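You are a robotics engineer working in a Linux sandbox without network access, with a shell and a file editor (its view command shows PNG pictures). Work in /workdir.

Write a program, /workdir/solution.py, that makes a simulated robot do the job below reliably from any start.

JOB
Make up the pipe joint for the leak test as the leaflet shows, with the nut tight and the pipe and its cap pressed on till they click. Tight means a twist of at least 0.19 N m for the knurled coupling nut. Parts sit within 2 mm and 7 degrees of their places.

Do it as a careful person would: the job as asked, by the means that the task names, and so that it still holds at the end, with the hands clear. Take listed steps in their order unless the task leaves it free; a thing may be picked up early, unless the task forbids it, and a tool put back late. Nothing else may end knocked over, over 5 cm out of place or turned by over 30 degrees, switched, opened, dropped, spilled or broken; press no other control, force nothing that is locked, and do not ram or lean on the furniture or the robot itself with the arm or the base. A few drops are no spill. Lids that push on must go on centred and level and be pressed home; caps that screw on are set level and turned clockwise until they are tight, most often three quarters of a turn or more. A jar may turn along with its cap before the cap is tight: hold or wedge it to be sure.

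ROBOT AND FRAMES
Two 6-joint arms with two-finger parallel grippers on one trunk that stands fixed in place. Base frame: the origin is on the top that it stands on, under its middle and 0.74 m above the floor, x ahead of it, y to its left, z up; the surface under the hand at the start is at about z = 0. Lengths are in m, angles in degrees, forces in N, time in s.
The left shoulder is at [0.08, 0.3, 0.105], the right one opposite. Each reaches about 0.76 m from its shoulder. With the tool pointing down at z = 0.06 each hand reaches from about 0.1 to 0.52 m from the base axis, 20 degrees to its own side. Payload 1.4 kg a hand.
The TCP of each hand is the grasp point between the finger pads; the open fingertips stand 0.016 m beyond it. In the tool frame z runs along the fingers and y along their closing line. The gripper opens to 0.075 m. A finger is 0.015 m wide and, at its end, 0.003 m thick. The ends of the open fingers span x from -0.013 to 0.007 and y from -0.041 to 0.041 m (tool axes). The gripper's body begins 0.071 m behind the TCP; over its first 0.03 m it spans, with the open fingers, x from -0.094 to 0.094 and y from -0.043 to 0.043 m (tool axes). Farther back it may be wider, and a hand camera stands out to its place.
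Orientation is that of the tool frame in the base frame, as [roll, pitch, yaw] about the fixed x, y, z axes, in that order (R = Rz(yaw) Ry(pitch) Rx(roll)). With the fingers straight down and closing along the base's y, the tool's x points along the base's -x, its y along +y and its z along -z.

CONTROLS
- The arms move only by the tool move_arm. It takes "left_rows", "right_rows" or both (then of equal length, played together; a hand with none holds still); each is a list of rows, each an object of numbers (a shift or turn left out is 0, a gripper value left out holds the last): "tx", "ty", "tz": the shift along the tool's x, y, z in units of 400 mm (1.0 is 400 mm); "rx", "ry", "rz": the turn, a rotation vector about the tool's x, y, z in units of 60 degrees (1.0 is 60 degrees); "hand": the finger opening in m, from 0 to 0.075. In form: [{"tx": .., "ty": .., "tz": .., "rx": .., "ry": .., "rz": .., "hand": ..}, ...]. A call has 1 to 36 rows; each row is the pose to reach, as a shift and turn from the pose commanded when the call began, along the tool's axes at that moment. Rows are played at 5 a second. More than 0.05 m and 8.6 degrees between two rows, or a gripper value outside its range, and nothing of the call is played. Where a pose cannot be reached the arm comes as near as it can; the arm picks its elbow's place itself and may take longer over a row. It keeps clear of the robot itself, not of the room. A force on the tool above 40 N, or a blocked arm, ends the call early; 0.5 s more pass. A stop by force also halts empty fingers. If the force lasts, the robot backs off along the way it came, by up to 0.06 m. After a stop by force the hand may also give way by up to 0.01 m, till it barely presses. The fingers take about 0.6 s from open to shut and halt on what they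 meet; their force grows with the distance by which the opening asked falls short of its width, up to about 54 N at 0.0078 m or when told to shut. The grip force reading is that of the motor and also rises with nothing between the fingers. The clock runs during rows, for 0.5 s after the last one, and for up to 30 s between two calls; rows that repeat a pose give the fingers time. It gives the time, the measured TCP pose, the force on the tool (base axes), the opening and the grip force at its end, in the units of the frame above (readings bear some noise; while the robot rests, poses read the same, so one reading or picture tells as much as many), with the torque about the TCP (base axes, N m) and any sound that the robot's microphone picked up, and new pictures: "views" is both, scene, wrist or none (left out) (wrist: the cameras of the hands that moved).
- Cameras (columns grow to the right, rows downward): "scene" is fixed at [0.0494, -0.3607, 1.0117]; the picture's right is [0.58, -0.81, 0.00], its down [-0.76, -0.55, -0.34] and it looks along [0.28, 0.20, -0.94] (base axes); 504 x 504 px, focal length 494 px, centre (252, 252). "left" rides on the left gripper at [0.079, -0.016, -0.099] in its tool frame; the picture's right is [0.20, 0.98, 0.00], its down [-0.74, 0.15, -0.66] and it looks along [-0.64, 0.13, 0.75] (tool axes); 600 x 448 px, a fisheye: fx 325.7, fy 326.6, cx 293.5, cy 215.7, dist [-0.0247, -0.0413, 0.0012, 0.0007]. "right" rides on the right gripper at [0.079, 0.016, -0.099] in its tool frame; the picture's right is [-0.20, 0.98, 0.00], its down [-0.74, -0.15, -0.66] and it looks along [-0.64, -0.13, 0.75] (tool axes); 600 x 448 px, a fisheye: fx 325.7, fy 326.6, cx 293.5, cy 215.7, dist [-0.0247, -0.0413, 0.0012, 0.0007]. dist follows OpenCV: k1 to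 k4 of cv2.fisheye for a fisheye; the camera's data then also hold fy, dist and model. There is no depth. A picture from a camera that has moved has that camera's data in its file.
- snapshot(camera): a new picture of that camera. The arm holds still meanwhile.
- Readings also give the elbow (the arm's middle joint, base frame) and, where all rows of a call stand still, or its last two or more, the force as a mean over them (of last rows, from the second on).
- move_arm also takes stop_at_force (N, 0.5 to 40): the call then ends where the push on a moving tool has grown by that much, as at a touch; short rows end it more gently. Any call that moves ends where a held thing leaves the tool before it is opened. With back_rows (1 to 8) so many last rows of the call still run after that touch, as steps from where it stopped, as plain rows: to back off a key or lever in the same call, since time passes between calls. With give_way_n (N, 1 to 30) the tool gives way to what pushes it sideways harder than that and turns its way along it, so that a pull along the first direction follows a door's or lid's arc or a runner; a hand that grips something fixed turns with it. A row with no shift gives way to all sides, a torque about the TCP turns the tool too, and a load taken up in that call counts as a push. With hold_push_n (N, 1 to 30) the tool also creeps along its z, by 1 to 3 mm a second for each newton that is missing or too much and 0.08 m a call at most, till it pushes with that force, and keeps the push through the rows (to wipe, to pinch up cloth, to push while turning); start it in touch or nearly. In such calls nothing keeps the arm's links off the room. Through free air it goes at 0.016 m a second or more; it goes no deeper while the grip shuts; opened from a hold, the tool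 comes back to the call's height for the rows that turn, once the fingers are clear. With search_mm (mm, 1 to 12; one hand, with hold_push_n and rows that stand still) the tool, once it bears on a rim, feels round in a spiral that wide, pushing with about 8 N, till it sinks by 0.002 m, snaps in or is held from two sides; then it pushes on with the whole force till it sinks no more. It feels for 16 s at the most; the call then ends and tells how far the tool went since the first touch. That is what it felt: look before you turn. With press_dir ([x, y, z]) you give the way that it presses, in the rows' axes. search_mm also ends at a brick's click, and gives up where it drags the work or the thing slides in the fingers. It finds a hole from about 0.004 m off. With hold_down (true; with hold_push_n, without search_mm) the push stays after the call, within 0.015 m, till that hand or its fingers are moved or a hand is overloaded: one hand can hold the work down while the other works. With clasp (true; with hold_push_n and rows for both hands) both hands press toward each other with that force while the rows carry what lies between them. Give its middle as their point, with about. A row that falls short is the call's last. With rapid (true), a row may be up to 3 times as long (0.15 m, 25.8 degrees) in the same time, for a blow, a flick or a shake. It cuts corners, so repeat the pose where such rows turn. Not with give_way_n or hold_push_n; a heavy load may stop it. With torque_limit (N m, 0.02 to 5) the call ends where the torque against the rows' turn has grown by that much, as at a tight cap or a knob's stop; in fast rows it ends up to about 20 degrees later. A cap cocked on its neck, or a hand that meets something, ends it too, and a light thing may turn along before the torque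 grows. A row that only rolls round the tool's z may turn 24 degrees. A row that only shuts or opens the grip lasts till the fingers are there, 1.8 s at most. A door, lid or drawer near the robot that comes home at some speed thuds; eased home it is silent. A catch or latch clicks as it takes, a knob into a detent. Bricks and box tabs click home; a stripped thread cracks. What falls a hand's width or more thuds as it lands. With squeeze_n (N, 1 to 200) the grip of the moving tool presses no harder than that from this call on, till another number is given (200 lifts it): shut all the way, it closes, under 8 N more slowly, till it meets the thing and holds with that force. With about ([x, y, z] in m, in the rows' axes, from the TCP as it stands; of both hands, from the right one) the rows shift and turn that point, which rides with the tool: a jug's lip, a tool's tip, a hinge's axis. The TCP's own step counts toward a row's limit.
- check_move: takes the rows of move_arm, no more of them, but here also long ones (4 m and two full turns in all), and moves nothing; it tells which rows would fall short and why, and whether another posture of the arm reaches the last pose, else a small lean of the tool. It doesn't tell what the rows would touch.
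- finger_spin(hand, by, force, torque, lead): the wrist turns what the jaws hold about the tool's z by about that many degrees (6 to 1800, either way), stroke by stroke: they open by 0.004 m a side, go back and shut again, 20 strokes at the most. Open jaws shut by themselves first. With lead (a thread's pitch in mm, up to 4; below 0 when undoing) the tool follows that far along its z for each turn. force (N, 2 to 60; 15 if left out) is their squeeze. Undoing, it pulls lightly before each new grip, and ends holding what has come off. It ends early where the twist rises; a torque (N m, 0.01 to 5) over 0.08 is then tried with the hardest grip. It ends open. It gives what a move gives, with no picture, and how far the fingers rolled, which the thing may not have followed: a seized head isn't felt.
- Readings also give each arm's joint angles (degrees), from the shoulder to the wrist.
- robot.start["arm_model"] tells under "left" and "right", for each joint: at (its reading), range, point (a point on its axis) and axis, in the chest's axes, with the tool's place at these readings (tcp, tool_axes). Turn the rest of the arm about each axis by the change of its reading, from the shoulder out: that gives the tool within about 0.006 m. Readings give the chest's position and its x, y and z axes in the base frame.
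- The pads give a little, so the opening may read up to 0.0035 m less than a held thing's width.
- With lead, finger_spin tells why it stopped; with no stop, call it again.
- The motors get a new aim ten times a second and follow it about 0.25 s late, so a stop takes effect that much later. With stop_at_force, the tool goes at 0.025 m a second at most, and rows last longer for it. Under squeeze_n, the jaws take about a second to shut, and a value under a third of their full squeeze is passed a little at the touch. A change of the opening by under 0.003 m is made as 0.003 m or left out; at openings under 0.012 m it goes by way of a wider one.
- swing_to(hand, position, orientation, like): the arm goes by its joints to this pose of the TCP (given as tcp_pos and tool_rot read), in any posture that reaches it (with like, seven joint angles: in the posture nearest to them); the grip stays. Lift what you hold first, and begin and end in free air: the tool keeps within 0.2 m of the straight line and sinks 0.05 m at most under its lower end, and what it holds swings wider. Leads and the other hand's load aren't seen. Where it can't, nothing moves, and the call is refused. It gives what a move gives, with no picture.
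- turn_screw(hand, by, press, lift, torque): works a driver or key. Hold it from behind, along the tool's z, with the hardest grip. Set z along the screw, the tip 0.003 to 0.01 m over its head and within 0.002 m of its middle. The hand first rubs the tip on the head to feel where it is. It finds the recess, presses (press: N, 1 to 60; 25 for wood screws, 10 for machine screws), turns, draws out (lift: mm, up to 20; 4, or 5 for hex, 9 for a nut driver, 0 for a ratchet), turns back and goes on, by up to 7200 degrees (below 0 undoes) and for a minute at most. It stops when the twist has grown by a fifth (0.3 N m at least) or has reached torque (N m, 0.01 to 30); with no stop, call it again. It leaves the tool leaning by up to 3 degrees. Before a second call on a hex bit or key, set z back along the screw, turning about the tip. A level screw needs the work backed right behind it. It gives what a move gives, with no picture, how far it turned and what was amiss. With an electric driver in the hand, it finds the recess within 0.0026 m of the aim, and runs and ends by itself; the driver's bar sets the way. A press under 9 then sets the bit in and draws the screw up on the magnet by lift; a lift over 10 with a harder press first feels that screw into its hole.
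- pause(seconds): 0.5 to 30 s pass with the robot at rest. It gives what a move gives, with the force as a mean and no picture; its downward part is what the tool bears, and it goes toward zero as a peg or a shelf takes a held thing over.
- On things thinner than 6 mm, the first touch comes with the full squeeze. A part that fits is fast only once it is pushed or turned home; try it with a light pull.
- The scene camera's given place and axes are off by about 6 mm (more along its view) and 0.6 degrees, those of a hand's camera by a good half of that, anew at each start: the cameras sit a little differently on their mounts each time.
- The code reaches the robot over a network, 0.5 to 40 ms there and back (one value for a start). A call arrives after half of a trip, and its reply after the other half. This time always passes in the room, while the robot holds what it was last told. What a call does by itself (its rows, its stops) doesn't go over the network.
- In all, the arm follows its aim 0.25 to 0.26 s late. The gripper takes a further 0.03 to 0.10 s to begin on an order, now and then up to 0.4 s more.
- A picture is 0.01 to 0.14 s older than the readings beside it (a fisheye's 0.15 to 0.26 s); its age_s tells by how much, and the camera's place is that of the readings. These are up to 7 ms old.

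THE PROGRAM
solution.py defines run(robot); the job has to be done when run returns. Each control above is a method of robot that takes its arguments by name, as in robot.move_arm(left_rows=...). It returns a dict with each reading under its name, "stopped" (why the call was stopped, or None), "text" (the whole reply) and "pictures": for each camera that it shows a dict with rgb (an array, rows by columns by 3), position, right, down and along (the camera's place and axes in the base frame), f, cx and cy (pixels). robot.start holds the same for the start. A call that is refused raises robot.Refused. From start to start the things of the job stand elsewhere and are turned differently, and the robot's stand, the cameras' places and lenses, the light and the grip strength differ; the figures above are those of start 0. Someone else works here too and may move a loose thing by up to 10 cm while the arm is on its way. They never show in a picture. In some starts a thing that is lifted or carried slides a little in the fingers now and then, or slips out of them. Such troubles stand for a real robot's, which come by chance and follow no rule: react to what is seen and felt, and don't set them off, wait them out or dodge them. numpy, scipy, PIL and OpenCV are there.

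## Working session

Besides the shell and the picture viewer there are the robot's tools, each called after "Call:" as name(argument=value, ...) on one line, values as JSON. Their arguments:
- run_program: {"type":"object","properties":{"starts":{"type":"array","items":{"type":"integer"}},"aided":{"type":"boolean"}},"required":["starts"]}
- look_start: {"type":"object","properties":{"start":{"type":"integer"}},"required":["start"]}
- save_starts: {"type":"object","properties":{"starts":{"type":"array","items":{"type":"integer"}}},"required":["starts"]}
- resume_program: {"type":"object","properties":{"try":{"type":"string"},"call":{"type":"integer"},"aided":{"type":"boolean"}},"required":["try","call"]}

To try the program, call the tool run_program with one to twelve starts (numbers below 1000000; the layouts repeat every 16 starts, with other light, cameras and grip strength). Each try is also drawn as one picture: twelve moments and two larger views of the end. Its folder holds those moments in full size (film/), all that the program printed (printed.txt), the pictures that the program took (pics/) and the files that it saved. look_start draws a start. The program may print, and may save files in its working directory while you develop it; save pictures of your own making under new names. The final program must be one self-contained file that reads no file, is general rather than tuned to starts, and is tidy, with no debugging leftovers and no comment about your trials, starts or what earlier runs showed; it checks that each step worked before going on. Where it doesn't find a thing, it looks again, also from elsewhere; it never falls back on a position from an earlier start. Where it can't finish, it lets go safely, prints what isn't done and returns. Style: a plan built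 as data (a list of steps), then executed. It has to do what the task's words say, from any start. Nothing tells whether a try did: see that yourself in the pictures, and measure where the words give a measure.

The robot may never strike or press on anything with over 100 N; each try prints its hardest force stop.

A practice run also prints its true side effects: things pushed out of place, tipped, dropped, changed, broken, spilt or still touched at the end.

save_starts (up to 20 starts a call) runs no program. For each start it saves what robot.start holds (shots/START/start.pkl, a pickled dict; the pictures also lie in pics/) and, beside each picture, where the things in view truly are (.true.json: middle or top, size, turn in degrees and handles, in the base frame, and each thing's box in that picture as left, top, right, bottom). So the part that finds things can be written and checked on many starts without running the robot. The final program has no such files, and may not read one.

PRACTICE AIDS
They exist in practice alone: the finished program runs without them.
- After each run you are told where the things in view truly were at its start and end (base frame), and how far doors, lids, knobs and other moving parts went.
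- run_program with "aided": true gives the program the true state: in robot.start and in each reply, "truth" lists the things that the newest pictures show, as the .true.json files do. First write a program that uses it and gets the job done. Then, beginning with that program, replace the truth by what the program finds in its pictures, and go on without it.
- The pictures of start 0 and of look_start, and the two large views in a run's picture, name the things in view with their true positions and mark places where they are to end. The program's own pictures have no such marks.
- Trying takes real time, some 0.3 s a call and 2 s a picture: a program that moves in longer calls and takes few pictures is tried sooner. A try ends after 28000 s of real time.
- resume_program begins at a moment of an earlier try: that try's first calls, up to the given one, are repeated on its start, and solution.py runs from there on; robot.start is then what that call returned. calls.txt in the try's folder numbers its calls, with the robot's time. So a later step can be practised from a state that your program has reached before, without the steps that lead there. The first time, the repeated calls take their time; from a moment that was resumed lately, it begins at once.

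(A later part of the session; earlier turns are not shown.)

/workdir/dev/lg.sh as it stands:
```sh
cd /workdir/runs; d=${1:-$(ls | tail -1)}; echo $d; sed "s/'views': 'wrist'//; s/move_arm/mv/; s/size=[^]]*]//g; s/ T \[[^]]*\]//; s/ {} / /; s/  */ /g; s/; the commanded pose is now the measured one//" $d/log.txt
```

```bash
cd /workdir; ls; ls src dev; wc -l src/*; sh dev/lg.sh 022_start2 | head -150
```

```text
dev
pics
runs
shots
solution.py
src
start0
dev:
__pycache__
base.py
build.py
bundle.py
cam.py
errm.py
fit_003_start3.pkl
fit_004_start1.pkl
fit_004_start10.pkl
fit_004_start7.pkl
fitb1.0_003_start3.pkl
fitb1.0_004_start1.pkl
fitb1.0_004_start10.pkl
fitb1.0_004_start7.pkl
fitb1.1_003_start3.pkl
fitb1.1_004_start1.pkl
fitb1.1_004_start10.pkl
fitb1.1_004_start7.pkl
fitb2.2_003_start3.pkl
fitb2.2_004_start1.pkl
fitb2.2_004_start10.pkl
fitb2.2_004_start7.pkl
harness.py
j.py
kin.py
lg.sh
lib.py
o1.txt
o2.txt
off.py
ov.py
p1.py
p2.py
p3.py
raw.py
sheet.py
sol.py
t1.py
t2.py
t3.py
t4.py
t5.py
x1.py
x2.py
x3.py

src:
a_head.py
b_shapes.py
c_vision.py
d_belief.py
e_hand.py
f_scene.py
g_job.py
   97 src/a_head.py
  231 src/b_shapes.py
  268 src/c_vision.py
  200 src/d_belief.py
  143 src/e_hand.py
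  136 src/f_scene.py
  287 src/g_job.py
 1362 total
022_start2
===== 0 find the stand
 look 
#1 mv 3 hand 0.0750 t 1.6 [0.2199, -0.5195, 0.1792] F [-2.4, 1.7, -3.2] o 0.075 0.1 
#2 mv 13 t 4.8 [0.2716, -0.2338, 0.2034] F [-1.1, -1.6, -1.5] o 0.075 0.0 
 look 
 > find stand -> True
#3 mv 6 t 7.2 [0.3369, -0.2072, 0.1565] F [-1.6, -0.1, -2.0] o 0.075 0.0 
 look stand:0.83/175 
#4 mv 7 t 9.2 [0.3507, -0.2049, 0.1446] F [1.7, 2.1, 0.4] o 0.075 0.1 
 look stand:0.78/160 
#5 mv 10 t 11.8 [0.3569, -0.217, 0.1468] F [-1.2, 0.5, -1.0] o 0.075 0.0 
 look stand:0.78/134 
 
== checkpoint 0 call 5
===== 1 press the pipe into the socket
#6 mv 17 t 15.9 [0.2657, -0.4034, 0.1957] F [-1.3, 0.5, -0.7] o 0.075 0.1 
 look stand:0.83/32 
 > find coupling board -> True
 > find pipe -> True
 > find nut -> True
 > find cap -> True
#7 mv 5 t 18.7 [0.2735, -0.4478, 0.1974] F [-1.4, 1.2, -1.7] o 0.075 0.1 
 look pipe:0.99/85 nut:0.98/107 cap:0.92/85 
 > choose_grip pipe -> (0, 15)
#8 mv 10 t 21.5 [0.4617, -0.5196, 0.1763] F [-0.3, 0.9, 0.1] o 0.075 0.2 
 look pipe:0.94/134 
#9 mv 12 hand 0.0390 t 24.6 [0.4508, -0.5085, 0.1512] F [1.0, -0.9, 1.1] o 0.0389 0.1 
 look pipe:0.94/160 cap:1.00/27 
#10 mv 19 t 29.1 [0.4488, -0.5095, 0.1089] F [-1.6, 1.2, 0.4] o 0.0389 0.1 
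 look pipe:0.88/171 cap:0.84/77 
#11 mv 9 t 31.6 [0.4496, -0.5095, 0.1097] F [1.8, -1.1, 0.8] o 0.0389 0.0 
 look pipe:0.83/159 cap:0.83/73 
 > straddle pipe 0 15 -> True
#12 mv 4 hand 0.0000 t 33.3 [0.4491, -0.5095, 0.1098] F [-1.9, 0.5, -0.3] o 0.0241 53.7 
#13 mv 17 t 37.2 [0.449, -0.5099, 0.1353] F [-0.5, 1.0, 0.1] o 0.0241 53.8 
 look cap:0.80/43 pipe:0.73/148 HELD pipe loc [-0.52 -0.14 3.58] tilt 0.7 foot [ 81.4 -309.81 34.06] T(449 -510 z34 t1 y-89)
 > pick pipe -> None
#14 mv 15 t 41.0 [0.3682, -0.1999, 0.1969] F [0.0, -0.3, 0.2] o 0.0241 54.5 
 look stand:0.88/121 nut:1.00/20 pipe:0.75/151 HELD pipe loc [-1.06 -0.11 4.34] tilt 0.6 foot [ 0.46 0.94 96.34] T(367 -199 z97 t1 y-43)
#15 mv 12 t 44.1 [0.3662, -0.2006, 0.1878] F [-1.1, -0.2, -0.8] o 0.0241 54.1 
 look stand:0.90/130 nut:0.95/18 pipe:0.75/150 HELD pipe loc [-1.28 -0.22 4.54] tilt 0.2 foot [-0.59 0.17 87.3 ] T(366 -200 z88 t0 y-43)
#16 mv 9 t 46.6 [0.3665, -0.201, 0.1882] F [-1.2, 0.2, -0.9] o 0.0241 54.4 
 look stand:0.90/129 nut:1.00/19 pipe:0.77/154 HELD pipe loc [-1.33 -0.23 4.56] tilt 0.3 foot [-0.1 -0.54 87.59] T(366 -200 z88 t0 y-42)
#17 mv 14 t 50.1 [0.3658, -0.2016, 0.1798] F [-2.0, -0.9, -1.3] o 0.0241 54.1 
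 look stand:0.90/133 nut:1.00/20 pipe:0.79/159 HELD pipe loc [-1.66 -0.38 4.88] tilt 0.2 foot [-0.42 -0.84 78.91] T(365 -201 z80 t0 y-43)
#18 mv 18 t 54.4 [0.3665, -0.2007, 0.1415] F [1.4, 0.3, 0.7] o 0.024 55.2 
 look stand:0.82/146 pipe:0.72/113 HELD pipe loc [-1.65 -0.21 4.79] tilt 0.5 foot [ 1.95 0.26 40.58] T(366 -200 z41 t0 y-43)
#19 mv 3 t 55.7 [0.3665, -0.2008, 0.1412] F [-1.2, -0.1, 2.0] o 0.024 54.1 
#20 mv 4 t 57.0 [0.3665, -0.2007, 0.1408] F [-0.5, -0.2, 6.9] o 0.024 54.5 
#21 mv 5 t 58.6 [0.3665, -0.201, 0.1404] F [0.4, 0.0, 10.3] o 0.024 54.4 
#22 mv 5 t 60.1 [0.3658, -0.2007, 0.1398] F [-1.2, -0.3, 15.2] o 0.024 54.2 
#23 mv 5 t 61.6 [0.3665, -0.2007, 0.1385] F [-0.9, -0.9, 18.3] o 0.024 53.9 heard: snap
#24 mv 9 t 63.9 [0.367, -0.2002, 0.1401] F [-0.1, -0.9, 0.6] o 0.024 54.1 
 > press -> heard: snap
#25 mv 4 hand 0.0450 t 65.4 [0.367, -0.2005, 0.1402] F [0.0, 1.0, -0.5] o 0.0451 0.1 
#26 mv 7 t 67.3 [0.3412, -0.2089, 0.1969] F [0.5, 1.2, -0.6] o 0.0451 0.0 
 look stand:0.86/125 nut:1.00/49 pipe:0.96/116 
 pipeT(367 -200 z40 t0 y-43)
== checkpoint 1 call 26
===== 2 put the seal over the pipe
#27 mv 9 t 69.8 [0.2584, -0.0581, 0.1983] F [-0.6, -0.2, -0.9] o 0.0451 0.0 
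 look stand:0.78/70 pipe:1.00/64 
 > find ring board -> True
 > find seal -> True
 > find grip ring -> False
 > find liner -> True
 > find thrust ring -> False
#28 mv 6 t 73.2 [0.2451, -0.0031, 0.1801] F [0.7, -1.3, -1.2] o 0.0451 0.1 
 look stand:0.87/16 seal:1.00/85 liner:1.00/14 
 > find grip ring -> True
 > find thrust ring -> True
 > choose_grip seal -> (0, 15)
#29 mv 9 t 76.7 [0.3494, 0.0395, 0.073] F [-2.0, -2.3, -0.9] o 0.0451 0.1 
 look seal:0.85/117 liner:1.00/71 grip r:0.95/52 thrust:0.82/38 
#30 mv 11 hand 0.0480 t 79.6 [0.352, 0.038, 0.0521] F [-0.5, 0.0, 0.4] o 0.0479 0.1 
 look seal:0.85/134 liner:0.92/67 grip r:1.00/19 thrust:0.88/29 
#31 mv 14 t 83.2 [0.3505, 0.0368, 0.0302] F [-1.1, -0.2, -0.6] o 0.0479 0.2 
 look seal:0.83/140 liner:0.91/73 
#32 mv 9 t 85.8 [0.3511, 0.039, 0.0304] F [-2.2, -1.5, -0.3] o 0.0479 0.1 
 look seal:0.84/144 liner:0.90/72 
#33 mv 9 t 88.3 [0.3504, 0.0381, 0.0299] F [1.2, 2.5, -0.1] o 0.0479 0.1 
 look seal:0.84/143 liner:0.90/72 
 > straddle seal 0 15 -> True
#34 mv 4 hand 0.0330 t 90.1 [0.3503, 0.0382, 0.0297] F [-0.9, -0.2, 0.0] o 0.0332 0.3 
#35 mv 17 t 94.0 [0.351, 0.0376, 0.0523] F [0.6, 1.2, 0.4] o 0.0332 0.0 
 look liner:0.93/41 grip r:1.00/43 thrust:0.87/48 seal:0.74/124 HELD seal loc [-2.05 -0.5 9.86] tilt 0.5 foot [-13.42 242.47 -0.27] T(350 40 z42 t0 y-90)
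 > pick seal -> None
#36 mv 16 t 98.1 [0.3639, -0.2013, 0.1838] F [0.7, 1.4, 1.3] o 0.0332 0.4 
 look stand:0.91/134 pipe:0.94/116 nut:1.00/21 liner:0.84/32 grip r:1.00/55 thrust:0.74/14 seal:0.65/109 HELD seal loc [-2.48 -0.44 11.05] tilt 0.9 foot [ -0.01 1.11 133.35] T(364 -199 z177 t1 y-122)
#37 mv 12 t 101.4 [0.3627, -0.2018, 0.1743] F [-1.4, -0.5, -0.6] o 0.0332 0.1 
 look stand:0.88/138 pipe:0.96/110 nut:1.00/17 liner:0.84/32 grip r:1.00/55 thrust:0.80/12 seal:0.68/114 HELD seal loc [-2.7 -0.48 11.22] tilt 0.2 foot [ -0.47 0.24 124.11] T(363 -201 z168 t0 y-122)
#38 mv 15 t 105.2 [0.363, -0.2014, 0.1647] F [0.9, -1.0, 1.4] o 0.0332 0.5 
 look stand:0.88/140 pipe:0.80/96 nut:1.00/13 liner:0.85/35 grip r:1.00/57 seal:0.66/104 HELD seal loc [-0.78 -0.3 9.01] tilt 13.4 foot [ -2.02 -0.06 116.65] T(363 -200 z153 t13 y-122)
#39 mv 21 t 110.3 [0.3666, -0.201, 0.1149] F [1.0, 1.3, -1.2] o 0.033 0.0 
 look stand:0.86/131 pipe:0.83/85 nut:1.00/23 liner:0.93/25 grip r:1.00/61 HELD seal loc [-0.78 -0.3 9.01] tilt 0.2 foot [ 0.41 -0.19 65.32] T(363 -200 z153 t13 y-122)
#40 mv 4 hand 0.0540 t 112.1 [0.3667, -0.201, 0.1148] F [-1.5, 0.8, 1.0] o 0.0541 0.1 
#41 mv 8 t 114.3 [0.3394, -0.2094, 0.1974] F [1.1, -0.4, 0.7] o 0.0541 0.1 
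 look stand:0.88/129 pipe:0.72/86 nut:1.00/53 liner:0.84/31 grip r:1.00/52 thrust:0.75/30 
 pipeT(367 -200 z40 t0 y-43) sealT(363 -200 z153 t13 y-122)
== checkpoint 2 call 41
===== 3 put the thrust ring over the pipe
 > choose_grip thrust ring -> (15, 15)
#42 mv 16 t 118.4 [0.3541, 0.1168, 0.078] F [-0.9, -2.3, -0.2] o 0.0541 0.1 
 look liner:1.00/67 grip r:1.00/116 thrust:0.93/129 
#43 mv 11 hand 0.0477 t 121.4 [0.3509, 0.1175, 0.0566] F [2.0, 2.2, 1.3] o 0.0479 0.1 
 look liner:1.00/61 grip r:0.99/121 thrust:0.87/132 
#44 mv 15 t 125.2 [0.3509, 0.1188, 0.0305] F [0.6, 3.4, 0.2] o 0.0479 0.1 
 look liner:1.00/31 grip r:1.00/125 thrust:0.83/132 
#45 mv 9 t 127.7 [0.351, 0.1167, 0.0326] F [-1.3, -2.2, -0.6] o 0.0479 0.0 
 look liner:1.00/30 grip r:1.00/135 thrust:0.88/142 
#46 mv 9 t 130.3 [0.3515, 0.1183, 0.0321] F [1.4, 4.5, 1.2] o 0.0479 0.0 
 look liner:1.00/30 grip r:1.00/136 thrust:0.82/138 
 > straddle thrust ring 15 15 -> True
#47 mv 4 hand 0.0000 t 132.0 [0.3515, 0.1178, 0.0318] F [-0.1, 0.0, -0.6] o 0.0321 54.2 
#48 mv 17 t 135.9 [0.3524, 0.1173, 0.0591] F [0.8, 0.7, 0.5] o 0.0321 54.0 
 look liner:1.00/88 grip r:0.99/122 thrust:0.64/109 HELD thrust ring loc [-0.43 -0.23 9.39] tilt 1.1 foot [-14.19 321.44 2.84] T(351 120 z43 t0 y-90)
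 > pick thrust ring -> None
#49 mv 16 t 139.9 [0.3665, -0.2002, 0.1841] F [1.4, 0.7, 0.7] o 0.0321 53.7 
 look stand:0.90/130 pipe:0.81/91 nut:1.00/18 liner:0.84/32 grip r:1.00/55 thrust:0.46/78 HELD thrust ring loc [-3.09 -0.14 10.72] tilt 6.1 foot [ 2.23 2.35 131.8 ] T(366 -198 z173 t2 y-142)
#50 mv 12 t 143.2 [0.3632, -0.2014, 0.1776] F [0.2, 0.3, 2.2] o 0.0321 54.1 
 look stand:0.88/133 pipe:0.81/77 liner:0.84/31 grip r:1.00/55 thrust:0.43/73 HELD thrust ring loc [-3.32 -0.22 11.09] tilt 0.9 foot [ 0.77 0.91 125.95] T(363 -200 z165 t5 y-143)
#51 mv 9 t 145.8 [0.3633, -0.2023, 0.1774] F [-0.6, -0.6, 2.8] o 0.0321 54.6 
 look stand:0.87/132 pipe:0.79/76 liner:0.84/31 grip r:1.00/55 thrust:0.45/76 HELD thrust ring loc [-3.45 -0.28 11.35] tilt 0.9 foot [ 0.93 0.81 125.27] T(363 -200 z165 t5 y-142)
#52 mv 9 t 148.4 [0.3632, -0.2013, 0.1772] F [-0.4, 0.1, 1.5] o 0.0321 53.8 
 look stand:0.86/130 pipe:0.78/74 liner:0.84/31 grip r:1.00/55 thrust:0.45/75 HELD thrust ring loc [-3.48 -0.31 11.5 ] tilt 0.9 foot [ 1.23 0.82 125.15] T(363 -200 z166 t4 y-143)
#53 mv 15 t 152.2 [0.363, -0.2017, 0.176] F [-1.8, 0.4, 6.5] o 0.0321 54.1 
 look stand:0.86/131 pipe:0.82/80 liner:0.84/31 grip r:1.00/55 thrust:0.47/78 HELD thrust ring loc [-3.4 -0.44 12.02] tilt 4.1 foot [ 1.6 0.45 124.17] T(363 -201 z164 t5 y-143)
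#54 mv 4 t 153.8 [0.3636, -0.2017, 0.1765] F [-1.5, -1.2, 0.2] o 0.0321 53.9 
 look stand:0.88/134 pipe:0.72/72 liner:0.84/32 grip r:1.00/55 thrust:0.49/81 HELD thrust ring loc [-2.86 -0.48 11.74] tilt 1.2 foot [ 0.86 -0.1 123.22] T(364 -200 z166 t1 y-143)
#55 mv 9 t 156.4 [0.3639, -0.2015, 0.1766] F [-0.4, 0.4, 1.6] o 0.0321 53.9 
 look stand:0.90/138 pipe:0.75/76 nut:1.00/14 liner:0.84/32 grip r:1.00/55 thrust:0.48/80 HELD thrust ring loc [-2.75 -0.45 11.61] tilt 0.0 foot [ 0.79 0.12 123.19] T(364 -200 z166 t0 y-143)
#56 mv 15 t 160.3 [0.3643, -0.2014, 0.1755] F [0.2, -0.1, 7.2] o 0.0321 54.4 
 look stand:0.87/134 pipe:0.75/76 liner:0.85/34 grip r:1.00/55 thrust:0.50/84 HELD thrust ring loc [-2.79 -0.46 11.64] tilt 1.3 foot [ 1.59 0.18 122.16] T(364 -200 z165 t2 y-143)
#57 mv 4 t 161.9 [0.3637, -0.2011, 0.1762] F [-1.2, -1.2, -2.0] o 0.0321 53.9 
 look stand:0.90/139 pipe:0.75/75 nut:1.00/14 liner:0.85/34 grip r:1.00/55 thrust:0.49/82 HELD thrust ring loc [-2.64 -0.39 11.42] tilt 0.2 foot [ 0.81 0.31 122.81] T(364 -200 z166 t1 y-143)
#58 mv 9 t 164.5 [0.3636, -0.2015, 0.1762] F [1.0, -0.2, 2.7] o 0.0321 53.8 
 look stand:0.90/138 pipe:0.80/80 nut:1.00/12 liner:0.85/34 grip r:1.00/55 thrust:0.51/85 HELD thrust ring loc [-2.69 -0.41 11.48] tilt 0.5 foot [ 0.7 0.37 122.64] T(364 -200 z165 t1 y-143)
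#59 mv 9 t 167.2 [0.3633, -0.2013, 0.1762] F [1.0, -0.1, 2.7] o 0.0321 54.6 
 look stand:0.89/138 pipe:0.76/77 nut:1.00/14 liner:0.85/34 grip r:1.00/55 thrust:0.51/85 HELD thrust ring loc [-2.7 -0.41 11.5 ] tilt 0.7 foot [ 0.57 0.32 122.64] T(364 -200 z165 t1 y-143)
#60 mv 9 t 169.8 [0.3635, -0.202, 0.1759] F [-1.3, 0.5, -0.4] o 0.0321 54.7 
 look stand:0.90/139 pipe:0.79/80 nut:1.00/14 liner:0.84/32 grip r:1.00/55 thrust:0.49/81 HELD thrust ring loc [-2.71 -0.41 11.51] tilt 0.5 foot [ 0.56 0.02 122.01] T(364 -201 z165 t1 y-143)
#61 mv 14 t 173.4 [0.3631, -0.2021, 0.1754] F [1.0, -0.2, 5.7] o 0.0321 53.9 
 look stand:0.90/137 pipe:0.78/81 liner:0.85/34 grip r:1.00/55 thrust:0.51/84 HELD thrust ring loc [-2.72 -0.42 11.56] tilt 2.1 foot [ 0.69 0.13 121.71] T(363 -201 z165 t2 y-143)
#62 mv 4 t 175.1 [0.3633, -0.2022, 0.1764] F [-1.2, -0.3, -0.5] o 0.0321 53.8 
 look stand:0.90/139 pipe:0.78/80 nut:0.93/13 liner:0.84/32 grip r:1.00/55 thrust:0.46/78 HELD thrust ring loc [-2.57 -0.37 11.33] tilt 0.1 foot [ 0.35 -0.01 122.45] T(363 -201 z166 t1 y-143)
#63 mv 9 t 177.7 [0.3603, -0.2029, 0.1755] F [0.7, 0.3, 1.5] o 0.0321 54.5 
 look stand:0.84/128 pipe:0.69/72 nut:1.00/21 liner:0.84/32 grip r:1.00/55 thrust:0.48/80 HELD thrust ring loc [-2.67 -0.4 11.42] tilt 0.6 foot [ -2.48 -0.94 122.2 ] T(360 -202 z165 t0 y-143)
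#64 mv 9 t 180.4 [0.3603, -0.2029, 0.1756] F [3.7, 1.0, 3.1] o 0.0321 54.0 
 look stand:0.85/131 pipe:0.69/71 nut:0.95/20 liner:0.84/32 grip r:1.00/55 thrust:0.46/77 HELD thrust ring loc [-2.69 -0.41 11.45] tilt 0.5 foot [ -2.58 -0.83 122.29] T(360 -202 z165 t0 y-143)
```

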